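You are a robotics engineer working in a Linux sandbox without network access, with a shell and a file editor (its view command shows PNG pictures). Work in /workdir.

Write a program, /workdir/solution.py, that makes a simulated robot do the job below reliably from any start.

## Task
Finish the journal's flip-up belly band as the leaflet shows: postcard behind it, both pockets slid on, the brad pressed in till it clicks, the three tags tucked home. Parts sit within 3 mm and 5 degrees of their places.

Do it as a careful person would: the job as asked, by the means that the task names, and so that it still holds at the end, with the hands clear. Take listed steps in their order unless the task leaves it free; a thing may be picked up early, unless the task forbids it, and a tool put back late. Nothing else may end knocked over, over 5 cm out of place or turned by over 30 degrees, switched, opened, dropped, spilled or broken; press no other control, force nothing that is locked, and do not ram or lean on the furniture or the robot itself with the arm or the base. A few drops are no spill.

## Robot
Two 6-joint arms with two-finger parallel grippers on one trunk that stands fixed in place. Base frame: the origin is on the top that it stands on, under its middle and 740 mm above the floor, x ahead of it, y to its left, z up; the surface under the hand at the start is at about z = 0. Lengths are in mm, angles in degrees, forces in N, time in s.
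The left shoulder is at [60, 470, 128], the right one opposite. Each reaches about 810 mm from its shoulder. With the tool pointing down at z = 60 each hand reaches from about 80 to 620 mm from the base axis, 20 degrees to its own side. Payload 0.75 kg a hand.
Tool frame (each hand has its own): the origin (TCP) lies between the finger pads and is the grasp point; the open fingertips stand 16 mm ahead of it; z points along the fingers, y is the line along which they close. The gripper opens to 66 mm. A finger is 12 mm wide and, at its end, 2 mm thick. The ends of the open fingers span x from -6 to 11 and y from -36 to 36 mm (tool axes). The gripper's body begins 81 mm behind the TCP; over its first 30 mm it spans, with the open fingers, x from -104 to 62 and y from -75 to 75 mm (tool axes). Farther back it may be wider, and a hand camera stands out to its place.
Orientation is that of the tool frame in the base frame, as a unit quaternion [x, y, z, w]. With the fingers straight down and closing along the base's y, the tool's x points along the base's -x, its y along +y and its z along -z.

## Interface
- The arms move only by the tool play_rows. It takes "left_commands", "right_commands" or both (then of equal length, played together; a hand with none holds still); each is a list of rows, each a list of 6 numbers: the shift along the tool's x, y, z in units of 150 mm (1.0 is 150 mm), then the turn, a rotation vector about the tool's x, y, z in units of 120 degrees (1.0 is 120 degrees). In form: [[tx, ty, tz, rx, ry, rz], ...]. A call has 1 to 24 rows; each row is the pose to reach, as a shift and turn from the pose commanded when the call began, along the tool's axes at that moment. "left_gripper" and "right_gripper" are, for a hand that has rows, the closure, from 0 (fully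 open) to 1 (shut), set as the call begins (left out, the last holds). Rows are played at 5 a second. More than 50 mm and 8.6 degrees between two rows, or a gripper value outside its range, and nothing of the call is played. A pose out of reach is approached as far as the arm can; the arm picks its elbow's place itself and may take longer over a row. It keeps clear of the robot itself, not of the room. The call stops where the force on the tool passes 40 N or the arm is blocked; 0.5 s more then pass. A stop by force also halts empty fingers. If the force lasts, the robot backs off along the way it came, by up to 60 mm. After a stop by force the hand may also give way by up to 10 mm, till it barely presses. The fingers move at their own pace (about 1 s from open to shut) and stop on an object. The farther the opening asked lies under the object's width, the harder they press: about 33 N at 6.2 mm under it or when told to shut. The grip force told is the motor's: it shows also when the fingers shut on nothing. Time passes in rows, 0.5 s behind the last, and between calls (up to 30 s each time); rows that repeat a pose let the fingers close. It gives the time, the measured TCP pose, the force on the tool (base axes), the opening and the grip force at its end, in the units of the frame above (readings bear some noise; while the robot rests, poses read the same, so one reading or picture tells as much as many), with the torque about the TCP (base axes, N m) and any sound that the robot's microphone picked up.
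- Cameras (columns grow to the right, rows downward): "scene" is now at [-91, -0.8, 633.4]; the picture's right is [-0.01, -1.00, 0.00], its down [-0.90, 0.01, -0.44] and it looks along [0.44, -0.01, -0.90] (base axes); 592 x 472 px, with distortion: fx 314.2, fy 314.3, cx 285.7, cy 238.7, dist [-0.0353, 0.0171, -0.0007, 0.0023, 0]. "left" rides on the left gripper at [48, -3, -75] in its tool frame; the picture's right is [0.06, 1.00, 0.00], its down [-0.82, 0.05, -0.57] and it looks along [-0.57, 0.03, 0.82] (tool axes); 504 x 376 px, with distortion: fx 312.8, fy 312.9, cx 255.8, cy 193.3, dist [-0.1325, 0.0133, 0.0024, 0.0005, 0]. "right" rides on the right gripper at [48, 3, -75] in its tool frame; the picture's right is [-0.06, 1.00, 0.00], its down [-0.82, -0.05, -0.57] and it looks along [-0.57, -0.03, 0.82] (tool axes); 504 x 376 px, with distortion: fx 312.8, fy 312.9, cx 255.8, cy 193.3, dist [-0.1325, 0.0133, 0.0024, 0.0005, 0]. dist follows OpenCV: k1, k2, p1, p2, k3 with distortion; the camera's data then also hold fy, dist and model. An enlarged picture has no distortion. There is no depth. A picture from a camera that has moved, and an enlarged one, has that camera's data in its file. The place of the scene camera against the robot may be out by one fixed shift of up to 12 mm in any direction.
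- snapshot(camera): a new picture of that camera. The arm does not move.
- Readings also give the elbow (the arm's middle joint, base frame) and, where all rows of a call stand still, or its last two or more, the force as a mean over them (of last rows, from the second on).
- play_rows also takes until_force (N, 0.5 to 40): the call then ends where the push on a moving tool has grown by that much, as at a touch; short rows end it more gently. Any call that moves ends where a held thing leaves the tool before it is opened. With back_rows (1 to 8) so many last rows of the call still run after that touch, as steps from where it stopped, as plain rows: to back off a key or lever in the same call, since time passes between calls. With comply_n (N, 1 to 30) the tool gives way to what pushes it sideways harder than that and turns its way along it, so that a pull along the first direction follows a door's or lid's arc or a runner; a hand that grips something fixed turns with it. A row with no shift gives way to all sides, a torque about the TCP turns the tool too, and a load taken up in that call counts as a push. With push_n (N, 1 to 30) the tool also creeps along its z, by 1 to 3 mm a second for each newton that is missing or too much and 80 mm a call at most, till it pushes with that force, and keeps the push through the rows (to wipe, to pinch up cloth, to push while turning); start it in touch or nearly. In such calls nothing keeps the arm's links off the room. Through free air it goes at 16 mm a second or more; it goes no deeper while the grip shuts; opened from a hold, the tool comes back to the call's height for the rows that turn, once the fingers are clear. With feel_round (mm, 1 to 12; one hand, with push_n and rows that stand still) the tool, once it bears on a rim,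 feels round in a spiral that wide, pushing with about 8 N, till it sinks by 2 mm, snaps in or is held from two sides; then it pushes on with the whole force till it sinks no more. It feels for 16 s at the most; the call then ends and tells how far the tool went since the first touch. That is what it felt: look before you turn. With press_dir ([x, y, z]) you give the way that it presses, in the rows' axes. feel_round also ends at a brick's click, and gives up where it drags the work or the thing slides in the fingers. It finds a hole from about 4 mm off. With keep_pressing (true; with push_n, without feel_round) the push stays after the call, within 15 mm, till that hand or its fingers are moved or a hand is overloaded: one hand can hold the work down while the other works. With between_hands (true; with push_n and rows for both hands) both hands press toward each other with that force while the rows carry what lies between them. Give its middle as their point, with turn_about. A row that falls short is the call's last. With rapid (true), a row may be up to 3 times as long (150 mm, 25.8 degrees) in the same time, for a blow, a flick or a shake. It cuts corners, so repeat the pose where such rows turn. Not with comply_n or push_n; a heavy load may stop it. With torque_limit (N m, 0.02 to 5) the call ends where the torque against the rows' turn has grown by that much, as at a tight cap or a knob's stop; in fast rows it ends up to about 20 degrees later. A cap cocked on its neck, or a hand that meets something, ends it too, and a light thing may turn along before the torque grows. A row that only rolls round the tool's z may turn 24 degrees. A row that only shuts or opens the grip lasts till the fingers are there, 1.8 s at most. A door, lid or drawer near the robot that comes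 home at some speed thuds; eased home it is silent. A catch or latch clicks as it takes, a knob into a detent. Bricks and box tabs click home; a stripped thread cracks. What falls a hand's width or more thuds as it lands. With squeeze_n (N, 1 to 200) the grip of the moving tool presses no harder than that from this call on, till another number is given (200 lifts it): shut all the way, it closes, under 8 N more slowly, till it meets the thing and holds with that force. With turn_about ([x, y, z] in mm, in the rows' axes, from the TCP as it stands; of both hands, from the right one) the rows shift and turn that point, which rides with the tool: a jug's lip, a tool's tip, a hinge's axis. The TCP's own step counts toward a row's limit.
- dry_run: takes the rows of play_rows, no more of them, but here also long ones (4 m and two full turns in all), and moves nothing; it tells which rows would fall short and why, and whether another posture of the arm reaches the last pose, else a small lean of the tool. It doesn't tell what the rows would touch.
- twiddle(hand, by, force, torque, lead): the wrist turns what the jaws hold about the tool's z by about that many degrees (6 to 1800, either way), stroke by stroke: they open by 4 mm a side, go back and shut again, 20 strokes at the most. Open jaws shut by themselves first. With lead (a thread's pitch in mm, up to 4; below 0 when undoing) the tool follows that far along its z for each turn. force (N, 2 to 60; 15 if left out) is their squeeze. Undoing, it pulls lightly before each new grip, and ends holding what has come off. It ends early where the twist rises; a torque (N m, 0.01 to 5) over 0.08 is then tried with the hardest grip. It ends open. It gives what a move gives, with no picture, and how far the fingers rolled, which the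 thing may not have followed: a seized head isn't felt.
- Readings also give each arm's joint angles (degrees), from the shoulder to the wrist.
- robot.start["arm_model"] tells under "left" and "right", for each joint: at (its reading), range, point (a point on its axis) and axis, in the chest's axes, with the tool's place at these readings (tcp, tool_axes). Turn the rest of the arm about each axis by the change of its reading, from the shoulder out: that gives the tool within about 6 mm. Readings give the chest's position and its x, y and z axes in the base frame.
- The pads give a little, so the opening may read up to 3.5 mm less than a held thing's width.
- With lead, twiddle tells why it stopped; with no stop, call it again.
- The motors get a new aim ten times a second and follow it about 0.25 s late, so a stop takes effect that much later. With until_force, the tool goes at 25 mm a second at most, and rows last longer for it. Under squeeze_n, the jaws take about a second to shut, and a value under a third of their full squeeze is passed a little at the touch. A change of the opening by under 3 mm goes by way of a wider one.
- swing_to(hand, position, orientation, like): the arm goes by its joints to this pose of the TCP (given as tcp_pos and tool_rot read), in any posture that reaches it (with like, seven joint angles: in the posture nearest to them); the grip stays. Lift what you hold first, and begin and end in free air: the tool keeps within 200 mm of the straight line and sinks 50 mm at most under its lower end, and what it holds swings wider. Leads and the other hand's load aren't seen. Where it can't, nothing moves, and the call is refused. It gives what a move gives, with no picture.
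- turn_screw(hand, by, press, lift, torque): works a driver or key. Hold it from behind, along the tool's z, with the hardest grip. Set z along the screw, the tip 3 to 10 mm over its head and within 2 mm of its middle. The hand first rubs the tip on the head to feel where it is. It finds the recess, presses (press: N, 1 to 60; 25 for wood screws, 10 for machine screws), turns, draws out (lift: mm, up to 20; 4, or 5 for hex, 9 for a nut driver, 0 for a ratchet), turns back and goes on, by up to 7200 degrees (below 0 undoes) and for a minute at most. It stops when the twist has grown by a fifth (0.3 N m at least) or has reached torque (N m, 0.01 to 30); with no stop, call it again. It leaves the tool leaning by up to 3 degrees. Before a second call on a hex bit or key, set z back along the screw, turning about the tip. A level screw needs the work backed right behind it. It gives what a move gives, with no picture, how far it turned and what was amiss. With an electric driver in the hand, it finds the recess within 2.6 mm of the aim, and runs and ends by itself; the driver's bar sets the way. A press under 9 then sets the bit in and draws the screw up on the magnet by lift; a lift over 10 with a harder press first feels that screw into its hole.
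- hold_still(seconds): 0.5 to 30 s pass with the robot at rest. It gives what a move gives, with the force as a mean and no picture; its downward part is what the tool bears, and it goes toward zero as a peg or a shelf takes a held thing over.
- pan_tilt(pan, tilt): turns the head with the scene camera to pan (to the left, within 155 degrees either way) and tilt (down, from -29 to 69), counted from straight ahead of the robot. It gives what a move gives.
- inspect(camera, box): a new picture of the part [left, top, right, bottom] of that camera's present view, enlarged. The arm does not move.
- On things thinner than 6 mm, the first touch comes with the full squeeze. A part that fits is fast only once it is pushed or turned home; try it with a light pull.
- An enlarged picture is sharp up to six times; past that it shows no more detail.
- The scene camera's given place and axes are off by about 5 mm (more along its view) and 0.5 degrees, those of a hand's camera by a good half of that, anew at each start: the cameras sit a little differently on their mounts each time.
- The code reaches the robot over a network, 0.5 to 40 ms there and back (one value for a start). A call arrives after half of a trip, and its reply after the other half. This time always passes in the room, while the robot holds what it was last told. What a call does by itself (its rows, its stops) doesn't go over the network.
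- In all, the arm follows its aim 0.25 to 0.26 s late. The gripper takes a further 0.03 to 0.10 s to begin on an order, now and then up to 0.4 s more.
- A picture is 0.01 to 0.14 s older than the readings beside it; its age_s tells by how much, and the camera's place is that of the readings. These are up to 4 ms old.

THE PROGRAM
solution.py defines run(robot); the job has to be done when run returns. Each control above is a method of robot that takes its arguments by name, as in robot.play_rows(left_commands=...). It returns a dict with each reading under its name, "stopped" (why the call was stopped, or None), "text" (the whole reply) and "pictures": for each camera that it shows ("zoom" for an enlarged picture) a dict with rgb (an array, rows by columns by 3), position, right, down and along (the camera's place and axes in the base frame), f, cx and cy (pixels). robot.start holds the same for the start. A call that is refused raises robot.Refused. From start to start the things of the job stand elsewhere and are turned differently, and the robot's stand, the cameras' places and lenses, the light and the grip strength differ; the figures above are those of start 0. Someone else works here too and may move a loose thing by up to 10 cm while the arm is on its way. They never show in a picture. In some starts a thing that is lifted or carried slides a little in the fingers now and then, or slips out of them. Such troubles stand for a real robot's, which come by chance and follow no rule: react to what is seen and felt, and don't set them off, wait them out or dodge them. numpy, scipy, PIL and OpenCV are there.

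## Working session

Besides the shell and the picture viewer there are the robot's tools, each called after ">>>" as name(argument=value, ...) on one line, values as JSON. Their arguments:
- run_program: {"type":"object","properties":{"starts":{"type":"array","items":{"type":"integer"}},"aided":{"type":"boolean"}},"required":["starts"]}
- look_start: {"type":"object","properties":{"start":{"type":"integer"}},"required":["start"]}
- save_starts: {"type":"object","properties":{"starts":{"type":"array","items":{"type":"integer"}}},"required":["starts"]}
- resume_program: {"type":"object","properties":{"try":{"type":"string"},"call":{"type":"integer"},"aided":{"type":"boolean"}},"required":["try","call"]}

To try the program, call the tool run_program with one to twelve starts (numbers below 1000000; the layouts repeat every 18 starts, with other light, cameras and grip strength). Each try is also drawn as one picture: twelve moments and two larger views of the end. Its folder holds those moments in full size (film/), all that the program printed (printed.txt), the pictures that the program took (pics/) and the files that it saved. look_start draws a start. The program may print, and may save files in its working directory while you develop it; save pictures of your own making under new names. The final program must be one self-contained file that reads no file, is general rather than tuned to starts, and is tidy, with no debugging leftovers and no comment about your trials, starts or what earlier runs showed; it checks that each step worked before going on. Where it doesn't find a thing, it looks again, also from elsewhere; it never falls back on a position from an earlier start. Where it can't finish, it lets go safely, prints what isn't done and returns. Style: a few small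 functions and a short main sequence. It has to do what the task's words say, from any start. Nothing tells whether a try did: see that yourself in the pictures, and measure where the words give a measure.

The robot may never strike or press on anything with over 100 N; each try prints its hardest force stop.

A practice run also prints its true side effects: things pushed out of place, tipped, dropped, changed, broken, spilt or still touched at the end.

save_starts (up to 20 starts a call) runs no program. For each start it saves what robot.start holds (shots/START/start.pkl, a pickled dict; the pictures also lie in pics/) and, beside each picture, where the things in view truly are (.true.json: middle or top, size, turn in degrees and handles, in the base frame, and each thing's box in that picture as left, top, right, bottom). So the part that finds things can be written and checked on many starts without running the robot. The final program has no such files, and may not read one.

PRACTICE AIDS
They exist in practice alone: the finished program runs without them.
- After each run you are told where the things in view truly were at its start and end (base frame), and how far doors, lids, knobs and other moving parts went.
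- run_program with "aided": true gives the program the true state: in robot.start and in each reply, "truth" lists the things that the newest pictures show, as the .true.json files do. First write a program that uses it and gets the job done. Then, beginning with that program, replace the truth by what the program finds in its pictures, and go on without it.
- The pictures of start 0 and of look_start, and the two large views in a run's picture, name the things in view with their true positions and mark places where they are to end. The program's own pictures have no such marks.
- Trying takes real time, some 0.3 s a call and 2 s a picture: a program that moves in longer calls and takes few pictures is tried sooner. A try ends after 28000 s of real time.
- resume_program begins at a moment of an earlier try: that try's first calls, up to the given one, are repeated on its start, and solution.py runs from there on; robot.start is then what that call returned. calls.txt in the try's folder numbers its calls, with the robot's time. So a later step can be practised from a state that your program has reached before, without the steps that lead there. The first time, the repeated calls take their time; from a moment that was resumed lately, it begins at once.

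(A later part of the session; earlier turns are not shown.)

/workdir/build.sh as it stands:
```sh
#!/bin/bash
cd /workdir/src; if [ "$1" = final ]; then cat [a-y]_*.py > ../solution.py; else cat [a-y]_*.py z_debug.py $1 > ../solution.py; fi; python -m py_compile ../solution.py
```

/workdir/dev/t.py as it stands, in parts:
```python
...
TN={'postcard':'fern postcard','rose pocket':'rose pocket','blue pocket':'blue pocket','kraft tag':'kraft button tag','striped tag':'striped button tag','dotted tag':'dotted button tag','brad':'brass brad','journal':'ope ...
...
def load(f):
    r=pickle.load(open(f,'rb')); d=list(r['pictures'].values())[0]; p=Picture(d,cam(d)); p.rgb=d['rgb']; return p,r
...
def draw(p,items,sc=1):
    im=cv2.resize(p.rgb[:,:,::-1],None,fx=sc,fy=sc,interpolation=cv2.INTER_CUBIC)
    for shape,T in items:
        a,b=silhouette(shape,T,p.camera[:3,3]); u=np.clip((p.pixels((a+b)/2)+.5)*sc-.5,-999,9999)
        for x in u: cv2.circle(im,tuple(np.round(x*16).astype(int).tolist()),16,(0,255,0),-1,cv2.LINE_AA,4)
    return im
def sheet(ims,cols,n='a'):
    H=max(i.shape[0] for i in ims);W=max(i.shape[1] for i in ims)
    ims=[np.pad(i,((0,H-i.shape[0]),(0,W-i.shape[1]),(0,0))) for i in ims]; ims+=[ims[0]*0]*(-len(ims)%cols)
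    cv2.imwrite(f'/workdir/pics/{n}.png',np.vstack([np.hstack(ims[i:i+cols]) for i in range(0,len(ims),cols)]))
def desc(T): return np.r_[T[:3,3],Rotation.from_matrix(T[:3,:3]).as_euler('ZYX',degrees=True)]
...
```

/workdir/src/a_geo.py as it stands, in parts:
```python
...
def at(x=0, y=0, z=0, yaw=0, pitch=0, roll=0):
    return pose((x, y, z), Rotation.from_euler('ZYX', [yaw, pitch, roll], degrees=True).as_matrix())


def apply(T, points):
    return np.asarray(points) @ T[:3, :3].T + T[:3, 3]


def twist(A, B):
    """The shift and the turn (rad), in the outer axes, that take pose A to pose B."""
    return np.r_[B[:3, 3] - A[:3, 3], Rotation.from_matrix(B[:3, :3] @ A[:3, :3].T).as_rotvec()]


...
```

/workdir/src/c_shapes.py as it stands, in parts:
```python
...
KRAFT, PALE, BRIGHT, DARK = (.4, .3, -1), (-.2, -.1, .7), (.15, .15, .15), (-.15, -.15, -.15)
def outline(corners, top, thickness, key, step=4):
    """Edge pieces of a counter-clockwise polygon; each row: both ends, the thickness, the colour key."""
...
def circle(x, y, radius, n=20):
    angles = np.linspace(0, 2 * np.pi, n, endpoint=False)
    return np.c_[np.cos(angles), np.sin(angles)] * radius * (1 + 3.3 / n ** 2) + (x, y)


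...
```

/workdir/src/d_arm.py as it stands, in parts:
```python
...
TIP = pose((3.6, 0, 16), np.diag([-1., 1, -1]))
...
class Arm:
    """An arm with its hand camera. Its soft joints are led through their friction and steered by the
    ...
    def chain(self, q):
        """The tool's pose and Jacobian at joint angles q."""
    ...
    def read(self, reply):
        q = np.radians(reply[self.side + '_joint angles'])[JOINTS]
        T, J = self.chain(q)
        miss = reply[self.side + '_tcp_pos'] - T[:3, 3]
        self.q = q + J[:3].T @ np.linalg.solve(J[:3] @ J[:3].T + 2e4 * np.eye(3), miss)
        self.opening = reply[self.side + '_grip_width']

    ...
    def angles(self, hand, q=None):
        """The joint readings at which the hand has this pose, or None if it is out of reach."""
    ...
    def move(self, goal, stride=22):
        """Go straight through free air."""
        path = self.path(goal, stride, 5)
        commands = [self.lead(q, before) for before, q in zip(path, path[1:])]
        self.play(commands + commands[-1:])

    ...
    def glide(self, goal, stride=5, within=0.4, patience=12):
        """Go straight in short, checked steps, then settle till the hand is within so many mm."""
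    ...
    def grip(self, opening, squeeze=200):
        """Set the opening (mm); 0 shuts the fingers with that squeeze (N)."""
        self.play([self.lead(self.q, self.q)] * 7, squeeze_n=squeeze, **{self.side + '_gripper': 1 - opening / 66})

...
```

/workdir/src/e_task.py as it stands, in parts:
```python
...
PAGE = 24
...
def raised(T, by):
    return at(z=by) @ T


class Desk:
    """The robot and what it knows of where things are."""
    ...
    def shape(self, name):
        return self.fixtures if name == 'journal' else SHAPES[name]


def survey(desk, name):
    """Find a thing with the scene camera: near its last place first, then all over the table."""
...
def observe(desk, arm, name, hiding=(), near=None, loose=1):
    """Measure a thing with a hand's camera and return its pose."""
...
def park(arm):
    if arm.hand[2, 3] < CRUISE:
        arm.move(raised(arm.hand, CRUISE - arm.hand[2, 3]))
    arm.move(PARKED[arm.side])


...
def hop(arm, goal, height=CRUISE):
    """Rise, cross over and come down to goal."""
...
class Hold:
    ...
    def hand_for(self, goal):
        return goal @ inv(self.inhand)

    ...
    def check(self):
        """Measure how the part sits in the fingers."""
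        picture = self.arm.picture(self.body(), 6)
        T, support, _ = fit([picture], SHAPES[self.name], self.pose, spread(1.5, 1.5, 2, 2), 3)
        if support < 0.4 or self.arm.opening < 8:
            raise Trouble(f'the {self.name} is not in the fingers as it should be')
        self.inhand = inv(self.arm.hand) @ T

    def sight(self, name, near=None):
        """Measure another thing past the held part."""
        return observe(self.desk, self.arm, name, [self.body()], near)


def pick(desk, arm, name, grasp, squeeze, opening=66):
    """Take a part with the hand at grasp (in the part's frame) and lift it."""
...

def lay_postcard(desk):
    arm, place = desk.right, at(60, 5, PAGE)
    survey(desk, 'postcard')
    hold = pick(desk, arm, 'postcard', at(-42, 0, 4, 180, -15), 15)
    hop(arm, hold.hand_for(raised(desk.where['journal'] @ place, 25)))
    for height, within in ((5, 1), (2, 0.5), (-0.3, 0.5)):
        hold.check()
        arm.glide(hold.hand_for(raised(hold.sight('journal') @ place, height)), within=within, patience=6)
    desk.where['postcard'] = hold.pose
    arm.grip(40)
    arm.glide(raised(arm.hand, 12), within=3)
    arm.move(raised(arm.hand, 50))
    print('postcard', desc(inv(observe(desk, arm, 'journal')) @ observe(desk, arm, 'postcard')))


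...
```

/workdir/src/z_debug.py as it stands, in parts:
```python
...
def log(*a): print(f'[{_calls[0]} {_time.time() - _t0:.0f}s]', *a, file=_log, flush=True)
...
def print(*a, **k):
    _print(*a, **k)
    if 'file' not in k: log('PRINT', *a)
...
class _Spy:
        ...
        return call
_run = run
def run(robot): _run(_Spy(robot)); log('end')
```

View /workdir/start0/pics/000_scene.png

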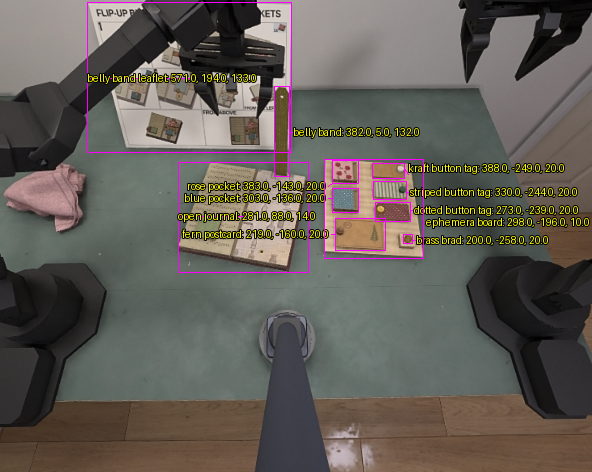

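View /workdir/pics/leaf.png

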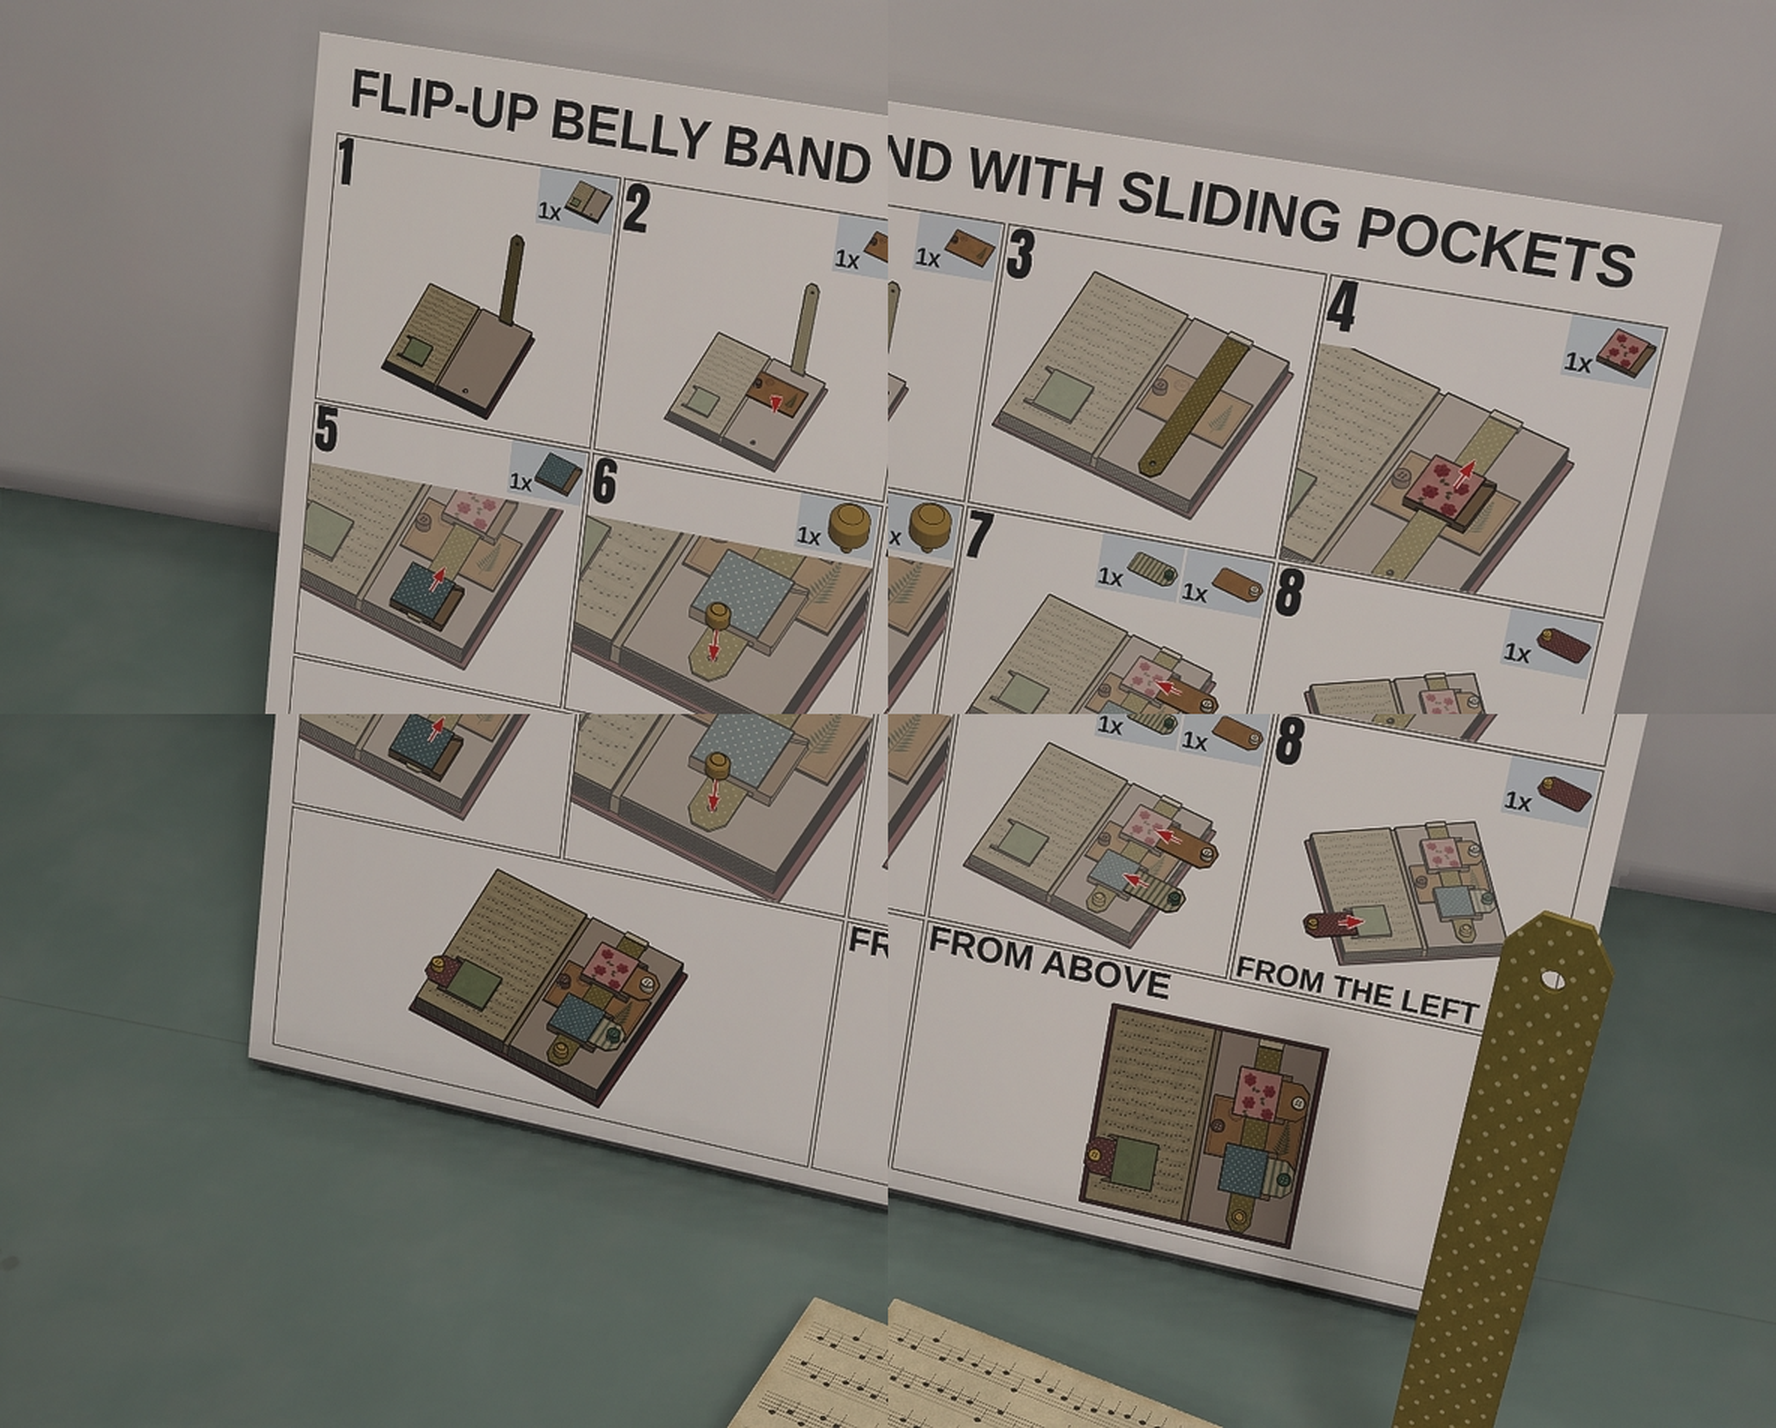

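```bash
cd /workdir; ls runs/019_start0/film runs/019_start0/pics | head -70; cat shots/0/pics/*scene.true.json | head -c 3500
```

```text
runs/019_start0/film:
00_0s.png
01_11s.png
02_16s.png
03_36s.png
04_48s.png
05_60s.png
06_77s.png
07_89s.png
08_100s.png
09_111s.png
10_124s.png
11_138s.png

runs/019_start0/pics:
000_left.json
000_left.png
000_right.json
000_right.png
000_scene.json
000_scene.png
008_scene.json
008_scene.png
009_zoom.json
009_zoom.png
010_zoom.json
010_zoom.png
015_zoom.json
015_zoom.png
016_zoom.json
016_zoom.png
017_zoom.json
017_zoom.png
021_zoom.json
021_zoom.png
025_zoom.json
025_zoom.png
033_zoom.json
033_zoom.png
034_zoom.json
034_zoom.png
035_zoom.json
035_zoom.png
039_zoom.json
039_zoom.png
043_zoom.json
043_zoom.png
046_zoom.json
046_zoom.png
047_zoom.json
047_zoom.png
052_zoom.json
052_zoom.png
058_zoom.json
058_zoom.png
083_zoom.json
083_zoom.png
088_zoom.json
088_zoom.png
089_zoom.json
089_zoom.png
096_zoom.json
096_zoom.png
097_zoom.json
097_zoom.png
102_zoom.json
102_zoom.png
103_zoom.json
103_zoom.png
118_zoom.json
{"time_s": 0.0, "things": [{"name": "open journal", "centre": [281.0, 88.0, 14.0], "size": [244.0, 236.0, 28.0], "yaw": -102.0, "tilt": 0, "foot_top_z": [0.0, 28.0], "box": [178, 162, 308, 272]}, {"name": "fern postcard", "centre": [219.0, -160.0, 20.0], "size": [104.0, 70.0, 11.0], "yaw": -95.0, "tilt": 0, "foot_top_z": [15.0, 26.0], "box": [335, 218, 385, 250]}, {"name": "rose pocket", "centre": [383.0, -143.0, 20.0], "size": [58.0, 56.0, 10.0], "yaw": -95.0, "tilt": 0, "foot_top_z": [15.0, 25.0], "box": [332, 160, 358, 183]}, {"name": "blue pocket", "centre": [303.0, -136.0, 20.0], "size": [58.0, 56.0, 10.0], "yaw": -95.0, "tilt": 0, "foot_top_z": [15.0, 25.0], "box": [332, 188, 358, 212]}, {"name": "kraft button tag",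 "centre": [388.0, -249.0, 20.0], "size": [76.0, 43.0, 11.0], "yaw": -95.0, "tilt": 0, "foot_top_z": [15.0, 26.0], "box": [372, 163, 404, 178]}, {"name": "striped button tag", "centre": [330.0, -244.0, 20.0], "size": [76.0, 43.0, 11.0], "yaw": -95.0, "tilt": 0, "foot_top_z": [15.0, 26.0], "box": [373, 181, 406, 199]}, {"name": "dotted button tag", "centre": [273.0, -239.0, 20.0], "size": [76.0, 43.0, 11.0], "yaw": -95.0, "tilt": 0, "foot_top_z": [15.0, 26.0], "box": [375, 202, 410, 221]}, {"name": "brass brad", "centre": [200.0, -258.0, 20.0], "size": [16.0, 16.0, 21.0], "yaw": -95.0, "tilt": 0, "foot_top_z": [10.0, 31.0], "box": [403, 234, 412, 243]}, {"name": "belly band", "centre": [382.0, 5.0, 132.0], "moves": "turns", "axis": [0.21, 0.98, 0.0], "pivot": [370.0, 8.0, 28.0], "now": 97.0, "shut_open": [0.0, 150.0], "box": [274, 86, 289, 176]}, {"name": "belly band leaflet", "centre": [571.0, 194.0, 133.0], "size": [420.0, 193.0, 265.0], "yaw": -93.0, "tilt": 0, "foot_top_z": [0.0, 265.0], "box": [87, 2, 291, 152]}, {"name": "ephemera board", "centre": [298.0, -196.0, 10.0], "size": [210.0, 250.0, 20.0], "yaw": -95.0, "tilt": 0, "foot_top_z": [0.0, 20.0], "box": [324, 159, 423, 258]}]}
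```

```bash
cd /workdir; cat > dev/reach.py <<'EOF'
exec(open('/workdir/dev/t.py').read())
exec(open('/workdir/src/d_arm.py').read())
class R: pass
def lay(s):
    r=R(); r.start=pickle.load(open(f'/workdir/shots/{s}/start.pkl','rb'))
    tr={}
    for f in glob.glob(f'/workdir/shots/{s}/pics/*.true.json'):
        import json
        for t in json.load(open(f))['things']: tr[t['name']]=t
    P={}
    for n,m in TN.items():
        if m in tr: t=tr[m]; P[n]=at(*t['centre'][:2],t['foot_top_z'][0],t.get('yaw',0)+(180 if n=='dotted tag' else 0))
    return r,P,tr
def elbow(arm,H):
    q=arm.angles(H); return -1 if q is None else int(np.degrees(q[2]))
if __name__=='__main__':
    for s in range(18):
        r,P,tr=lay(s); a=Arm(r,'right'); l=Arm(r,'left'); J=P['journal']
        if s==0: print(np.degrees(a.range), np.degrees(l.range))
        st=J@at(60,-146,27)
        out=[]
        for pitch in (15,0,-15,-25):
            g=at(0,0,1.8,90,pitch)
            out.append([elbow(a,P['rose pocket']@g),elbow(a,J@at(60,-146,25.5)@g),elbow(a,J@at(60,50,25.5)@g)])
        print(s,desc(J)[[0,1,3]],'start',st[:2,3].round(),out,'left',[elbow(l,J@at(60,v,25.5)@at(0,0,1.8,90,0)) for v in (-146,50)])
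EOF
python dev/reach.py
```

```text
[[-175.  175.]
 [-104.   70.]
 [   2.  178.]
 [-175.  175.]
 [-105.  126.]
 [-175.  175.]] [[-175.  175.]
 [-104.   70.]
 [   2.  178.]
 [-175.  175.]
 [-105.  126.]
 [-175.  175.]]
0 [ 281.   88. -102.] start [126.  60.] [[76, 64, 43], [88, 62, 53], [98, 60, 60], [103, 57, 63]] left [100, 67]
1 [245.  65. -91.] start [98.  8.] [[88, 80, 52], [98, 82, 64], [107, 82, 72], [112, 82, 77]] left [86, 67]
2 [ 214.   77. -106.] start [57. 60.] [[88, 70, 69], [98, 64, 71], [107, 57, 73], [113, 51, 73]] left [101, 74]
3 [274.  80. -85.] start [134.   8.] [[70, 75, -1], [83, 80, 46], [94, 84, 62], [100, 86, 69]] left [85, 67]
4 [248.  86. -93.] start [99. 34.] [[86, 72, 43], [97, 73, 56], [108, 73, 65], [114, 73, 69]] left [94, 73]
5 [219.  80. -98.] start [66. 41.] [[87, 73, 60], [97, 71, 66], [107, 68, 71], [113, 66, 73]] left [96, 75]
6 [245.  72. -99.] start [91. 36.] [[88, 74, 58], [98, 73, 65], [107, 70, 71], [113, 68, 74]] left [94, 68]
7 [223.  71. -95.] start [72. 24.] [[88, 78, 59], [98, 77, 67], [107, 75, 73], [112, 74, 77]] left [92, 72]
8 [247.  94. -61.] start [148. -29.] [[86, 79, -1], [97, 90, -1], [106, 100, 54], [112, 106, 67]] left [-1, 81]
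9 [237.  58. -97.] start [85. 16.] [[88, 80, 63], [98, 79, 70], [107, 78, 76], [112, 76, 79]] left [89, 65]
10 [217.  77. -98.] start [64. 38.] [[88, 74, 61], [98, 72, 67], [107, 69, 72], [112, 67, 75]] left [95, 74]
11 [234.  56. -85.] start [ 94. -16.] [[86, 86, 52], [97, 89, 66], [106, 91, 76], [111, 92, 82]] left [79, 66]
12 [284.  76. -93.] start [135.  24.] [[69, 73, 35], [82, 75, 52], [92, 77, 63], [99, 77, 69]] left [90, 62]
13 [221.  95. -82.] start [85. 15.] [[88, 76, 27], [97, 80, 50], [105, 83, 63], [110, 84, 70]] left [89, 81]
14 [ 219.   95. -102.] start [64. 67.] [[82, 65, 57], [93, 61, 62], [103, 55, 65], [108, 51, 67]] left [103, 79]
15 [277.  91. -78.] start [147.   2.] [[71, 74, -1], [84, 81, 30], [95, 87, 55], [101, 91, 65]] left [83, 71]
16 [ 225.   76. -106.] start [68. 59.] [[86, 70, 67], [97, 65, 70], [107, 58, 72], [113, 52, 72]] left [101, 72]
17 [273.  76. -84.] start [134.   1.] [[74, 77, -1], [86, 82, 48], [97, 86, 63], [103, 88, 71]] left [83, 66]
```

>>> save_starts(starts=[21,25,34,43,52,27,28,32,61,70])

```text
shots/21: start.pkl, pics/000_scene.true.json, pics/000_right.true.json, pics/000_left.true.json
shots/25: start.pkl, pics/000_scene.true.json, pics/000_right.true.json, pics/000_left.true.json
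shots/34: start.pkl, pics/000_scene.true.json, pics/000_right.true.json, pics/000_left.true.json
shots/43: start.pkl, pics/000_scene.true.json, pics/000_right.true.json, pics/000_left.true.json
shots/52: start.pkl, pics/000_scene.true.json, pics/000_right.true.json, pics/000_left.true.json
shots/27: start.pkl, pics/000_scene.true.json, pics/000_right.true.json, pics/000_left.true.json
shots/28: start.pkl, pics/000_scene.true.json, pics/000_right.true.json, pics/000_left.true.json
shots/32: start.pkl, pics/000_scene.true.json, pics/000_right.true.json, pics/000_left.true.json
shots/61: start.pkl, pics/000_scene.true.json, pics/000_right.true.json, pics/000_left.true.json
shots/70: start.pkl, pics/000_scene.true.json, pics/000_right.true.json, pics/000_left.true.json
```

```bash
cd /workdir; cat > /tmp/b.py <<'EOF'
__name__='x'
exec(open('/workdir/dev/reach.py').read())
for s in sorted(list(range(18))+[21,25,34,43,52,27,28,32,61,70],key=lambda s:(s%18,s)):
    r,P,tr=lay(s); b=tr.get('brass brad'); B=tr['ephemera board']; Bp=at(*B['centre'][:2],0,B['yaw'])
    print(s,s%18,b and (b['centre'],b['tilt'],b['foot_top_z'],apply(inv(Bp),b['centre']).round()),tr['open journal']['centre'],tr['open journal']['yaw'],tr['belly band']['now'],[n for n in tr if n not in TN.values() and n not in('ephemera board','belly band','belly band leaflet')])
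EOF
python /tmp/b.py
```

```text
0 0 ([200.0, -258.0, 20.0], 0, [10.0, 31.0], array([ 70., -92.,  20.])) [281.0, 88.0, 14.0] -102.0 97.0 []
1 1 ([157.0, -275.0, 20.0], 0, [10.0, 31.0], array([ 70., -93.,  20.])) [245.0, 65.0, 14.0] -91.0 97.0 []
2 2 ([157.0, -275.0, 20.0], 0, [10.0, 31.0], array([ 70., -93.,  20.])) [214.0, 77.0, 14.0] -106.0 97.0 []
3 3 ([232.0, -266.0, 19.0], 0, [8.0, 29.0], array([ 86., -69.,  19.])) [274.0, 80.0, 14.0] -85.0 97.0 []
21 3 ([232.0, -266.0, 19.0], 0, [8.0, 29.0], array([ 86., -69.,  19.])) [274.0, 80.0, 14.0] -85.0 97.0 []
4 4 ([172.0, -289.0, 20.0], 0, [10.0, 31.0], array([ 70., -93.,  20.])) [248.0, 86.0, 14.0] -93.0 97.0 []
5 5 ([167.0, -282.0, 20.0], 0, [10.0, 31.0], array([ 70., -93.,  20.])) [219.0, 80.0, 14.0] -98.0 97.0 []
6 6 ([157.0, -275.0, 20.0], 0, [10.0, 31.0], array([ 70., -93.,  20.])) [245.0, 72.0, 14.0] -99.0 97.0 []
7 7 ([142.0, -238.0, 19.0], 135, [5.0, 33.0], array([  33., -108.,   19.])) [223.0, 71.0, 14.0] -95.0 97.0 []
25 7 ([142.0, -238.0, 19.0], 135, [5.0, 33.0], array([  33., -108.,   19.])) [223.0, 71.0, 14.0] -95.0 97.0 []
43 7 ([142.0, -238.0, 19.0], 135, [5.0, 33.0], array([  33., -108.,   19.])) [223.0, 71.0, 14.0] -95.0 97.0 []
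61 7 ([142.0, -238.0, 19.0], 135, [5.0, 33.0], array([  33., -108.,   19.])) [223.0, 71.0, 14.0] -95.0 97.0 []
8 8 ([173.0, -282.0, 20.0], 0, [10.0, 31.0], array([ 70., -93.,  20.])) [247.0, 94.0, 14.0] -61.0 97.0 []
9 9 ([139.0, -260.0, 20.0], 5, [8.0, 31.0], array([  55., -111.,   20.])) [237.0, 58.0, 14.0] -97.0 97.0 []
27 9 ([139.0, -260.0, 20.0], 5, [8.0, 31.0], array([  55., -111.,   20.])) [237.0, 58.0, 14.0] -97.0 97.0 []
10 10 ([182.0, -258.0, 19.0], 0, [8.0, 29.0], array([ 53., -68.,  19.])) [217.0, 77.0, 14.0] -98.0 97.0 []
28 10 ([182.0, -258.0, 19.0], 0, [8.0, 29.0], array([ 53., -68.,  19.])) [217.0, 77.0, 14.0] -98.0 97.0 []
11 11 ([167.0, -273.0, 20.0], 0, [10.0, 31.0], array([ 70., -93.,  20.])) [234.0, 56.0, 14.0] -85.0 97.0 []
12 12 ([213.0, -244.0, 20.0], 0, [10.0, 31.0], array([ 70., -93.,  20.])) [284.0, 76.0, 14.0] -93.0 97.0 []
13 13 ([150.0, -255.0, 20.0], 0, [10.0, 31.0], array([ 70., -92.,  20.])) [221.0, 95.0, 14.0] -82.0 97.0 []
14 14 ([163.0, -238.0, 19.0], 0, [8.0, 29.0], array([  46., -101.,   19.])) [219.0, 95.0, 14.0] -102.0 97.0 []
32 14 ([163.0, -238.0, 19.0], 0, [8.0, 29.0], array([  46., -101.,   19.])) [219.0, 95.0, 14.0] -102.0 97.0 []
15 15 ([222.0, -264.0, 20.0], 0, [10.0, 31.0], array([ 70., -93.,  20.])) [277.0, 91.0, 14.0] -78.0 97.0 []
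16 16 ([220.0, -297.0, 19.0], 180, [8.0, 29.0], array([ 84., -46.,  19.])) [225.0, 76.0, 14.0] -106.0 97.0 []
34 16 ([220.0, -297.0, 19.0], 180, [8.0, 29.0], array([ 84., -46.,  19.])) [225.0, 76.0, 14.0] -106.0 97.0 []
52 16 ([220.0, -297.0, 19.0], 180, [8.0, 29.0], array([ 84., -46.,  19.])) [225.0, 76.0, 14.0] -106.0 97.0 []
70 16 ([220.0, -297.0, 19.0], 180, [8.0, 29.0], array([ 84., -46.,  19.])) [225.0, 76.0, 14.0] -106.0 97.0 []
17 17 ([209.0, -264.0, 20.0], 0, [10.0, 31.0], array([ 70., -93.,  20.])) [273.0, 76.0, 14.0] -84.0 97.0 []
```

View /workdir/runs/019_start0/film/11_138s.png

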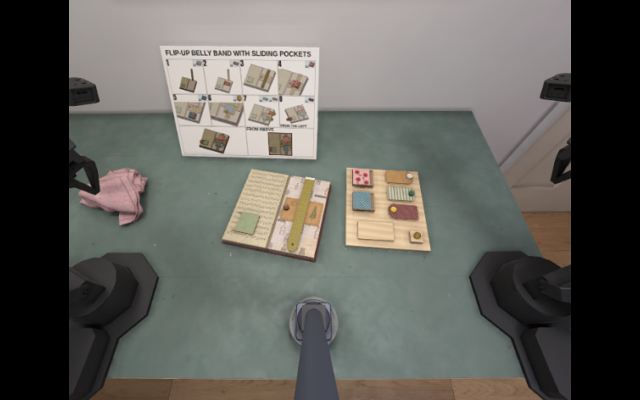

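```bash
cd /workdir; cat > src/x1.py <<'EOF'

def run(robot):
    desk = Desk(robot); arm = desk.right
    arm.move(at(-90) @ desk.left.hand) if 0 else None
    desk.left.move(at(-90) @ desk.left.hand); park(desk.left)
    arm.move(at(170, -100, 200))
    arm.grip(58)
    shown = 0
    for pitch in (-15, 0, 15, 30):
        for y in (0, 30, 60):
            last = None
            for x in range(150, 30, -10):
                goal = at(x, y, 27, -10, pitch)
                row = twist(np.eye(4), inv(arm.chain(arm.aim)[0]) @ goal @ inv(TIP)) / np.repeat([150, np.radians(120)], 3)
                r = robot.dry_run(right_commands=[row.tolist()])
                t = r['text']
                if shown < 1: print(t[:400], list(r)); shown += 1
                if last is not None and t[:25] != last[:25]:
                    print(pitch, y, x, t[:330] if shown < 4 else t[:130]); shown += 1
                    break
                last = t
            else: print(pitch, y, 'all', t[:60])
EOF
./build.sh x1.py
```

```text
(no output)
```

>>> run_program(starts=[2], aided=true)

```text
start 2: the program ran to its end; ended at 13 s after 123 calls; force stops 0; side effects: none; picture: runs/021_start2/film.png
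truly, at the start (base frame, mm): open journal middle [214.0, 77.0, 14.0], turned -106.0 degrees; fern postcard middle [168.0, -175.0, 20.0], turned -90.0 degrees; rose pocket middle [330.0, -145.0, 20.0], turned -90.0 degrees; blue pocket middle [250.0, -145.0, 20.0], turned -90.0 degrees; kraft button tag middle [344.0, -250.0, 20.0], turned -90.0 degrees; striped button tag middle [286.0, -250.0, 20.0], turned -90.0 degrees; dotted button tag middle [228.0, -250.0, 20.0], turned -90.0 degrees; brass brad middle [157.0, -275.0, 20.0], turned -90.0 degrees; belly band middle [309.0, -14.0, 132.0], turned to 97.0 degrees (shut 0.0, open 150.0); ephemera board middle [250.0, -205.0, 10.0], turned -90.0 degrees; belly band leaflet middle [522.0, 237.0, 133.0], turned -88.0 degrees
truly, at the end (base frame, mm): open journal middle [214.0, 77.0, 14.0], turned -106.0 degrees; fern postcard middle [168.0, -175.0, 20.0], turned -90.0 degrees; rose pocket middle [330.0, -145.0, 20.0], turned -90.0 degrees; blue pocket middle [250.0, -145.0, 20.0], turned -90.0 degrees; kraft button tag middle [344.0, -250.0, 20.0], turned -90.0 degrees; striped button tag middle [286.0, -250.0, 20.0], turned -90.0 degrees; dotted button tag middle [228.0, -250.0, 20.0], turned -90.0 degrees; brass brad middle [157.0, -275.0, 20.0], turned -90.0 degrees; belly band middle [309.0, -14.0, 132.0], turned to 97.0 degrees (shut 0.0, open 150.0); ephemera board middle [250.0, -205.0, 10.0], turned -90.0 degrees; pink toddler t-shirt middle [288.0, 556.0, 23.0]; belly band leaflet middle [522.0, 237.0, 133.0], turned -88.0 degrees
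truly, parts that move: belly band turns from 0 (shut) to 150 (open) degrees: 97 at the start, 97 to 97 on the way, 97 at the end
every row is in reach ['stopped', 'text', 'every row is in reach', 'truth', 'pictures']
-15 0 90 right hand would fall short: row 1 (row 1: the arm would meet the robot's body; short by 8.0 mm and 1.0 degrees; no clear posture reaches the last pose from here; it does with the tool turned by [-14.0, 3.0, -4.0] degrees about the base axes)
-15 30 70 right hand would fall short: row 1 (row 1: the arm would meet the robot's body; short by 10.0 mm and 1.0 degrees; no clear posture reaches the last pose from here; it does with the tool turned by [-8.0, 12.0, -3.0] degrees about the base axes)
-15 60 70 right hand would fall short: row 1 (row 1: the arm would meet the robot's body; short by 16.0 mm and 1.0 degrees; no clear posture reaches the last pose from here; it does with the tool turned by [3.0, 15.0, 0.0] degrees about the base axes)
0 0 60 right hand would fall short: row 1 (row 1: the arm would meet the robot's body; short by 10.0 mm and 0.0 degrees; no clear posture
0 30 60 right hand would fall short: row 1 (row 1: the arm would meet the robot's body; short by 11.0 mm and 0.0 degrees; no clear posture
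0 60 60 right hand would fall short: row 1 (row 1: the arm would meet the robot's body; short by 5.0 mm and 0.0 degrees; no clear posture 
15 0 50 right hand would fall short: row 1 (row 1: the arm would meet the robot's body; short by 6.0 mm and 0.0 degrees; no clear posture 
15 30 60 right hand would fall short: row 1 (row 1: the arm would meet the robot's body; short by 6.0 mm and 0.0 degrees; no clear posture 
15 60 50 right hand would fall short: row 1 (row 1: the arm would meet the robot's body; short by 23.0 mm and 2.0 degrees; no clear posture
30 0 50 right hand would fall short: row 1 (row 1: the arm would meet the robot's body; short by 6.0 mm and 1.0 degrees; no clear posture 
30 30 60 right hand would fall short: row 1 (row 1: the arm would meet the robot's body; short by 5.0 mm and 1.0 degrees; no clear posture 
30 60 50 right hand would fall short: row 1 (row 1: the arm would meet the robot's body; short by 22.0 mm and 3.0 degrees; no clear posture
```

```bash
cd /workdir; cat > src/x1.py <<'EOF'

def run(robot):
    desk = Desk(robot); arm = desk.right
    desk.left.move(at(-90) @ desk.left.hand); park(desk.left)
    arm.move(at(170, -100, 200))
    for k, g in enumerate([at(30, -150, 45, 90, -40), at(40, -130, 130, 90, 0)]):
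        arm.move(g); arm.glide(g, within=2, patience=3)
        r = robot.snapshot(camera='right'); r = robot.inspect(camera='right', box=[0, 0, 504, 376])
        pickle.dump(dict(pictures=r['pictures'], truth=[]), open(f'foot{k}.pkl', 'wb'))
        arm.move(raised(arm.hand, 100))
    park(arm)
    r = robot.inspect(camera='scene', box=[236, 290, 336, 380]); pickle.dump(dict(pictures=r['pictures'], truth=[]), open(f'foot2.pkl', 'wb'))
    arm.move(at(170, 0, 100)); arm.grip(58)
    for z in (27, 45):
      for pitch in (0, 15):
        out = []
        for y in (0, 20, 40, 60, 80):
            for x in range(85, 30, -5):
                rows = [(twist(np.eye(4), inv(arm.chain(arm.aim)[0]) @ g @ inv(TIP)) / np.repeat([150, np.radians(120)], 3)).tolist() for g in (at(130, y, z, -10, pitch), at(x, y, z, -10, pitch))]
                if 'short' in robot.dry_run(right_commands=rows)['text']: break
            out.append((y, x))
        print(z, pitch, out)
EOF
./build.sh x1.py
```

```text
(no output)
```

>>> run_program(starts=[2], aided=true)

```text
start 2: the program ran to its end; ended at 37 s after 177 calls; force stops 0; side effects: none; picture: runs/022_start2/film.png
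truly, at the start (base frame, mm): open journal middle [214.0, 77.0, 14.0], turned -106.0 degrees; fern postcard middle [168.0, -175.0, 20.0], turned -90.0 degrees; rose pocket middle [330.0, -145.0, 20.0], turned -90.0 degrees; blue pocket middle [250.0, -145.0, 20.0], turned -90.0 degrees; kraft button tag middle [344.0, -250.0, 20.0], turned -90.0 degrees; striped button tag middle [286.0, -250.0, 20.0], turned -90.0 degrees; dotted button tag middle [228.0, -250.0, 20.0], turned -90.0 degrees; brass brad middle [157.0, -275.0, 20.0], turned -90.0 degrees; belly band middle [309.0, -14.0, 132.0], turned to 97.0 degrees (shut 0.0, open 150.0); ephemera board middle [250.0, -205.0, 10.0], turned -90.0 degrees; belly band leaflet middle [522.0, 237.0, 133.0], turned -88.0 degrees
truly, at the end (base frame, mm): open journal middle [214.0, 77.0, 14.0], turned -106.0 degrees; fern postcard middle [168.0, -175.0, 20.0], turned -90.0 degrees; rose pocket middle [330.0, -145.0, 20.0], turned -90.0 degrees; blue pocket middle [250.0, -145.0, 20.0], turned -90.0 degrees; kraft button tag middle [344.0, -250.0, 20.0], turned -90.0 degrees; striped button tag middle [286.0, -250.0, 20.0], turned -90.0 degrees; dotted button tag middle [228.0, -250.0, 20.0], turned -90.0 degrees; brass brad middle [157.0, -275.0, 20.0], turned -90.0 degrees; belly band middle [309.0, -14.0, 132.0], turned to 97.0 degrees (shut 0.0, open 150.0); ephemera board middle [250.0, -205.0, 10.0], turned -90.0 degrees; pink toddler t-shirt middle [288.0, 556.0, 23.0]; belly band leaflet middle [522.0, 237.0, 133.0], turned -88.0 degrees
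truly, parts that move: belly band turns from 0 (shut) to 150 (open) degrees: 97 at the start, 97 to 97 on the way, 97 at the end
27 0 [(0, 60), (20, 60), (40, 60), (60, 55), (80, 40)]
27 15 [(0, 50), (20, 55), (40, 55), (60, 50), (80, 35)]
45 0 [(0, 55), (20, 55), (40, 55), (60, 45), (80, 35)]
45 15 [(0, 50), (20, 55), (40, 55), (60, 50), (80, 35)]
```

```bash
cd /workdir; cat > /tmp/f.py <<'EOF'
exec(open('/workdir/dev/t.py').read())
ims=[]
for k in range(3):
    p,r=load(f'runs/022_start2/foot{k}.pkl'); print(p.rgb.shape,p.camera[:3,3])
    sh=np.vstack([outline(circle(0,0,45,40),z,0,DARK,8) for z in (0,)]+[outline(circle(0,0,.1,3),z,0,DARK) for z in range(0,101,10)])
    ims.append(draw(p,[(sh,np.eye(4))],600/p.rgb.shape[1]))
sheet(ims,3)
EOF
python /tmp/f.py
```

```text
(376, 504, 3) [  27.5 -243.3   85.6]
(376, 504, 3) [  35.2 -175.3  220.3]
(476, 592, 3) [-98.5  -1.9 627.7]
```

View /workdir/pics/a.png

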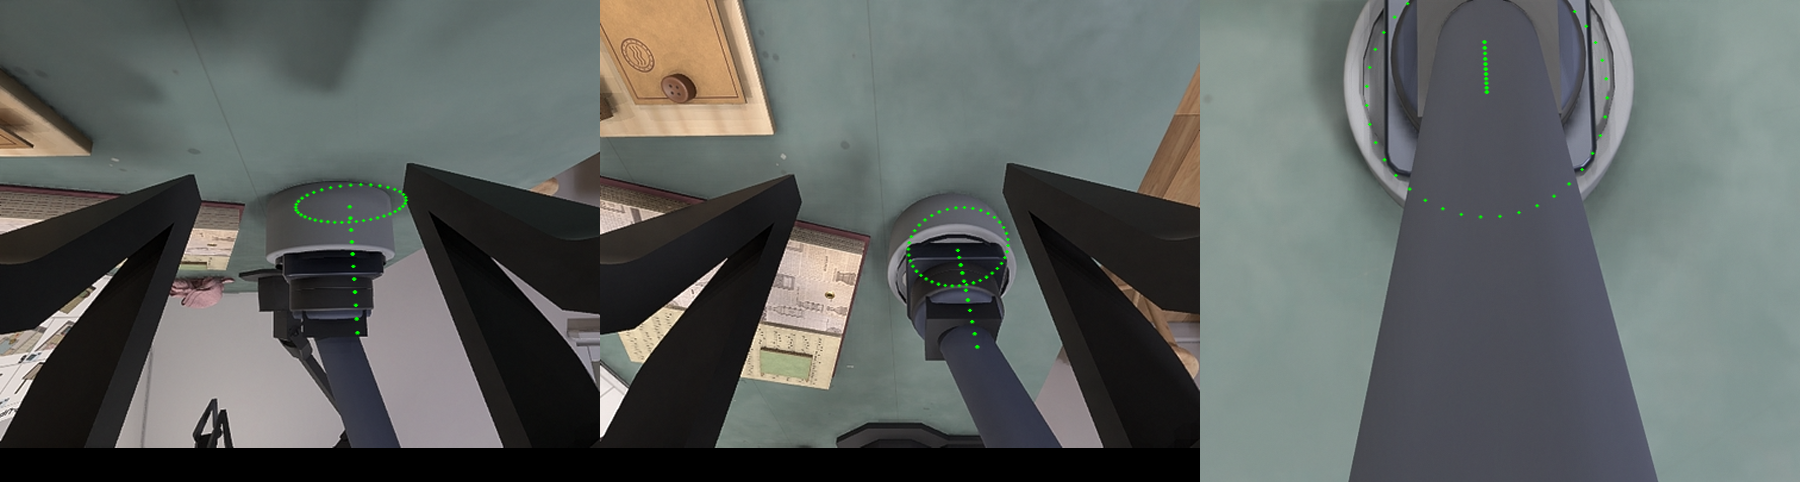

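```bash
cd /workdir; python - <<'EOF'
s=open('src/e_task.py').read()
i=s.index('def lay_postcard(desk):')
open('src/e_task.py','w').write(s[:i].rstrip()+'\n')
open('src/f_steps.py','w').write('''

# ---------------------------------------------------------------- the steps

def lay_postcard(desk):
    arm, place = desk.right, at(60, 5, PAGE)
    survey(desk, 'postcard')
    hold = pick(desk, arm, 'postcard', at(-42, 0, 4, 180, -15), 15)
    hop(arm, hold.hand_for(raised(desk.where['journal'] @ place, 25)))
    for height, within in ((5, 1), (2, 0.5), (-0.3, 0.5)):
        hold.check()
        arm.glide(hold.hand_for(raised(hold.sight('journal') @ place, height)), within=within, patience=6)
    desk.where['postcard'] = hold.pose
    arm.grip(40)
    arm.glide(raised(arm.hand, 12), within=3)
    arm.move(raised(arm.hand, 50))
    print('postcard', desc(inv(observe(desk, arm, 'journal')) @ observe(desk, arm, 'postcard')))


def fold_band(desk):
    arm = desk.right
    J = desk.where['journal']

    def on_arc(angle):
        return J @ at(60, 106 - 185 * np.cos(np.radians(angle)), 28 + 185 * np.sin(np.radians(angle)), 150, -30)
    arm.move(J @ at(170, 0, 200, 150, -30))
    arm.grip(0)
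    arm.move(J @ at(170, 165, 205, 150, -30))
    for angle in range(110, 45, -10):
        arm.move(on_arc(angle), stride=10)
    arm.move(raised(arm.hand, 20))
    park(arm)


def on_band(v, lift=0):
    """A pocket's pose on the band in the journal's frame, the band being lifted by so many degrees."""
    return at(60, 106, 28, roll=-lift) @ at(0, v - 106, -2.5)


def leaning(arm, grasp, places):
    """The grasp, leaning back about its closing line so far that the arm reaches all places with ease."""
    for pitch in (0, -10, -20, -30):
        found = [arm.angles(place @ grasp @ at(pitch=pitch)) for place in places]
        if all(q is not None and q[2] > np.radians(42) for q in found):
            break
    return grasp @ at(pitch=pitch)


def take_pocket(desk, name):
    arm, J = desk.right, desk.where['journal']
    grasp = leaning(arm, at(0, 0, 1.8, 90), [survey(desk, name), J @ on_band(50)])
    hold = pick(desk, arm, name, grasp, 12)
    hop(arm, hold.hand_for(raised(J @ on_band(-152), 25)))
    for v, height in ((-152, 6), (-148, 1)):
        hold.check()
        arm.glide(hold.hand_for(raised(hold.sight('journal') @ on_band(v), height)), within=0.6, patience=6)
    desk.hold = hold


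def take_rose(desk):
    take_pocket(desk, 'rose pocket')


STEPS = [get_ready, lay_postcard, fold_band, take_rose]


def run(robot):
    desk = Desk(robot)
    for step in STEPS:
        step(desk)
''')
d=open('src/z_debug.py').read()
i=d.index('_run = run')
d=d[:i]+'''class _P(pickle.Pickler):
    def persistent_id(s, o): return 'robot' if isinstance(o, _Spy) else None
    def reducer_override(s, o): return (_mk, (type(o).__name__,), o.__dict__) if type(o).__name__ in _CL else NotImplemented
_CL = ('Desk', 'Arm', 'Camera', 'Hold')
def _plain(o, memo):
    if isinstance(o, _Spy): return ('#robot',)
    if type(o).__name__ in _CL:
        if id(o) in memo: return ('#ref', id(o))
        memo.add(id(o)); d = dict(o.__dict__)
        if 'lens' in d: d['lens'] = {k: (v.shape if k == 'rgb' else v) for k, v in d['lens'].items()}
        return ('#obj', type(o).__name__, id(o), {k: _plain(v, memo) for k, v in d.items()})
    return o
def _built(o, robot, memo):
    if isinstance(o, tuple) and o and isinstance(o[0], str) and o[0].startswith('#'):
        if o[0] == '#robot': return robot
        if o[0] == '#ref': return memo[o[1]]
        x = memo[o[2]] = object.__new__(globals()[o[1]])
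        for k, v in o[3].items(): setattr(x, k, _built(v, robot, memo))
        if hasattr(x, 'lens'): x.lens['rgb'] = np.zeros(x.lens['rgb'], np.uint8)
        return x
    return o
def checkpoint(desk, label):
    pickle.dump((_calls[0], _plain(desk, set())), open(f'state_{label}.pkl', 'wb')); log('CHECKPOINT', label)
def _wrap(f):
    def g(desk, *a):
        r = f(desk, *a); checkpoint(desk, '_'.join([f.__name__] + [str(x).split()[0] for x in a if isinstance(x, str)])); return r
    g.__name__ = f.__name__
    return g
STEPS = [_wrap(f) for f in STEPS]
_run = run
def run(robot):
    if '_STATE' in globals():
        import base64
        _calls[0], st = pickle.loads(base64.b64decode(_STATE))
        go_on(_built(st, _Spy(robot), {}))
    else: _run(_Spy(robot))
    log('end')
'''
d=d.replace('''class _P(pickle.Pickler):
    def persistent_id(s, o): return 'robot' if isinstance(o, _Spy) else None
    def reducer_override(s, o): return (_mk, (type(o).__name__,), o.__dict__) if type(o).__name__ in _CL else NotImplemented
''','')
open('src/z_debug.py','w').write(d)
EOF
cat > resume.sh <<'EOF'
#!/bin/bash
# resume.sh RUN LABEL extra.py : solution.py that goes on (go_on(desk) in extra.py) from that checkpoint
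cd /workdir; ./build.sh $3
python - "$1" "$2" <<'PY'
import sys,glob,base64,pickle
f=glob.glob(f'/workdir/runs/{sys.argv[1]}*/state_{sys.argv[2]}.pkl')[0]; b=open(f,'rb').read()
open('/workdir/solution.py','a').write(f"\n_STATE = {base64.b64encode(b)!r}\n"); print(f.split('/')[3], 'call', pickle.loads(b)[0])
PY
EOF
chmod +x resume.sh; ./build.sh
```

```text
(no output)
```

>>> run_program(starts=[0], aided=true)

```text
start 0: the program ran to its end; ended at 189 s after 166 calls; force stops 0; side effects: band rose is still touched; picture: runs/023_start0/film.png
truly, at the start (base frame, mm): open journal middle [281.0, 88.0, 14.0], turned -102.0 degrees; fern postcard middle [219.0, -160.0, 20.0], turned -95.0 degrees; rose pocket middle [383.0, -143.0, 20.0], turned -95.0 degrees; blue pocket middle [303.0, -136.0, 20.0], turned -95.0 degrees; kraft button tag middle [388.0, -249.0, 20.0], turned -95.0 degrees; striped button tag middle [330.0, -244.0, 20.0], turned -95.0 degrees; dotted button tag middle [273.0, -239.0, 20.0], turned -95.0 degrees; brass brad middle [200.0, -258.0, 20.0], turned -95.0 degrees; belly band middle [382.0, 5.0, 132.0], turned to 97.0 degrees (shut 0.0, open 150.0); belly band leaflet middle [571.0, 194.0, 133.0], turned -93.0 degrees; ephemera board middle [298.0, -196.0, 10.0], turned -95.0 degrees
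truly, at the end (base frame, mm): open journal middle [281.0, 88.0, 14.0], turned -102.0 degrees; fern postcard middle [268.0, 31.0, 27.0], turned -102.0 degrees; rose pocket middle [126.0, 61.0, 29.0], turned -102.0 degrees; blue pocket middle [303.0, -136.0, 20.0], turned -95.0 degrees; kraft button tag middle [388.0, -249.0, 20.0], turned -95.0 degrees; striped button tag middle [330.0, -244.0, 20.0], turned -95.0 degrees; brass brad middle [200.0, -258.0, 20.0], turned -95.0 degrees; belly band middle [267.0, 30.0, 28.0], turned to -0.0 degrees (shut 0.0, open 150.0); ephemera board middle [298.0, -196.0, 10.0], turned -95.0 degrees; pink toddler t-shirt middle [338.0, 555.0, 23.0]
truly, parts that move: belly band turns from 0 (shut) to 150 (open) degrees: 97 at the start, -0 to 97.1 on the way, -0 at the end
postcard [57.78 -0.93 23.88 -0.38 -0.97  0.05]
```

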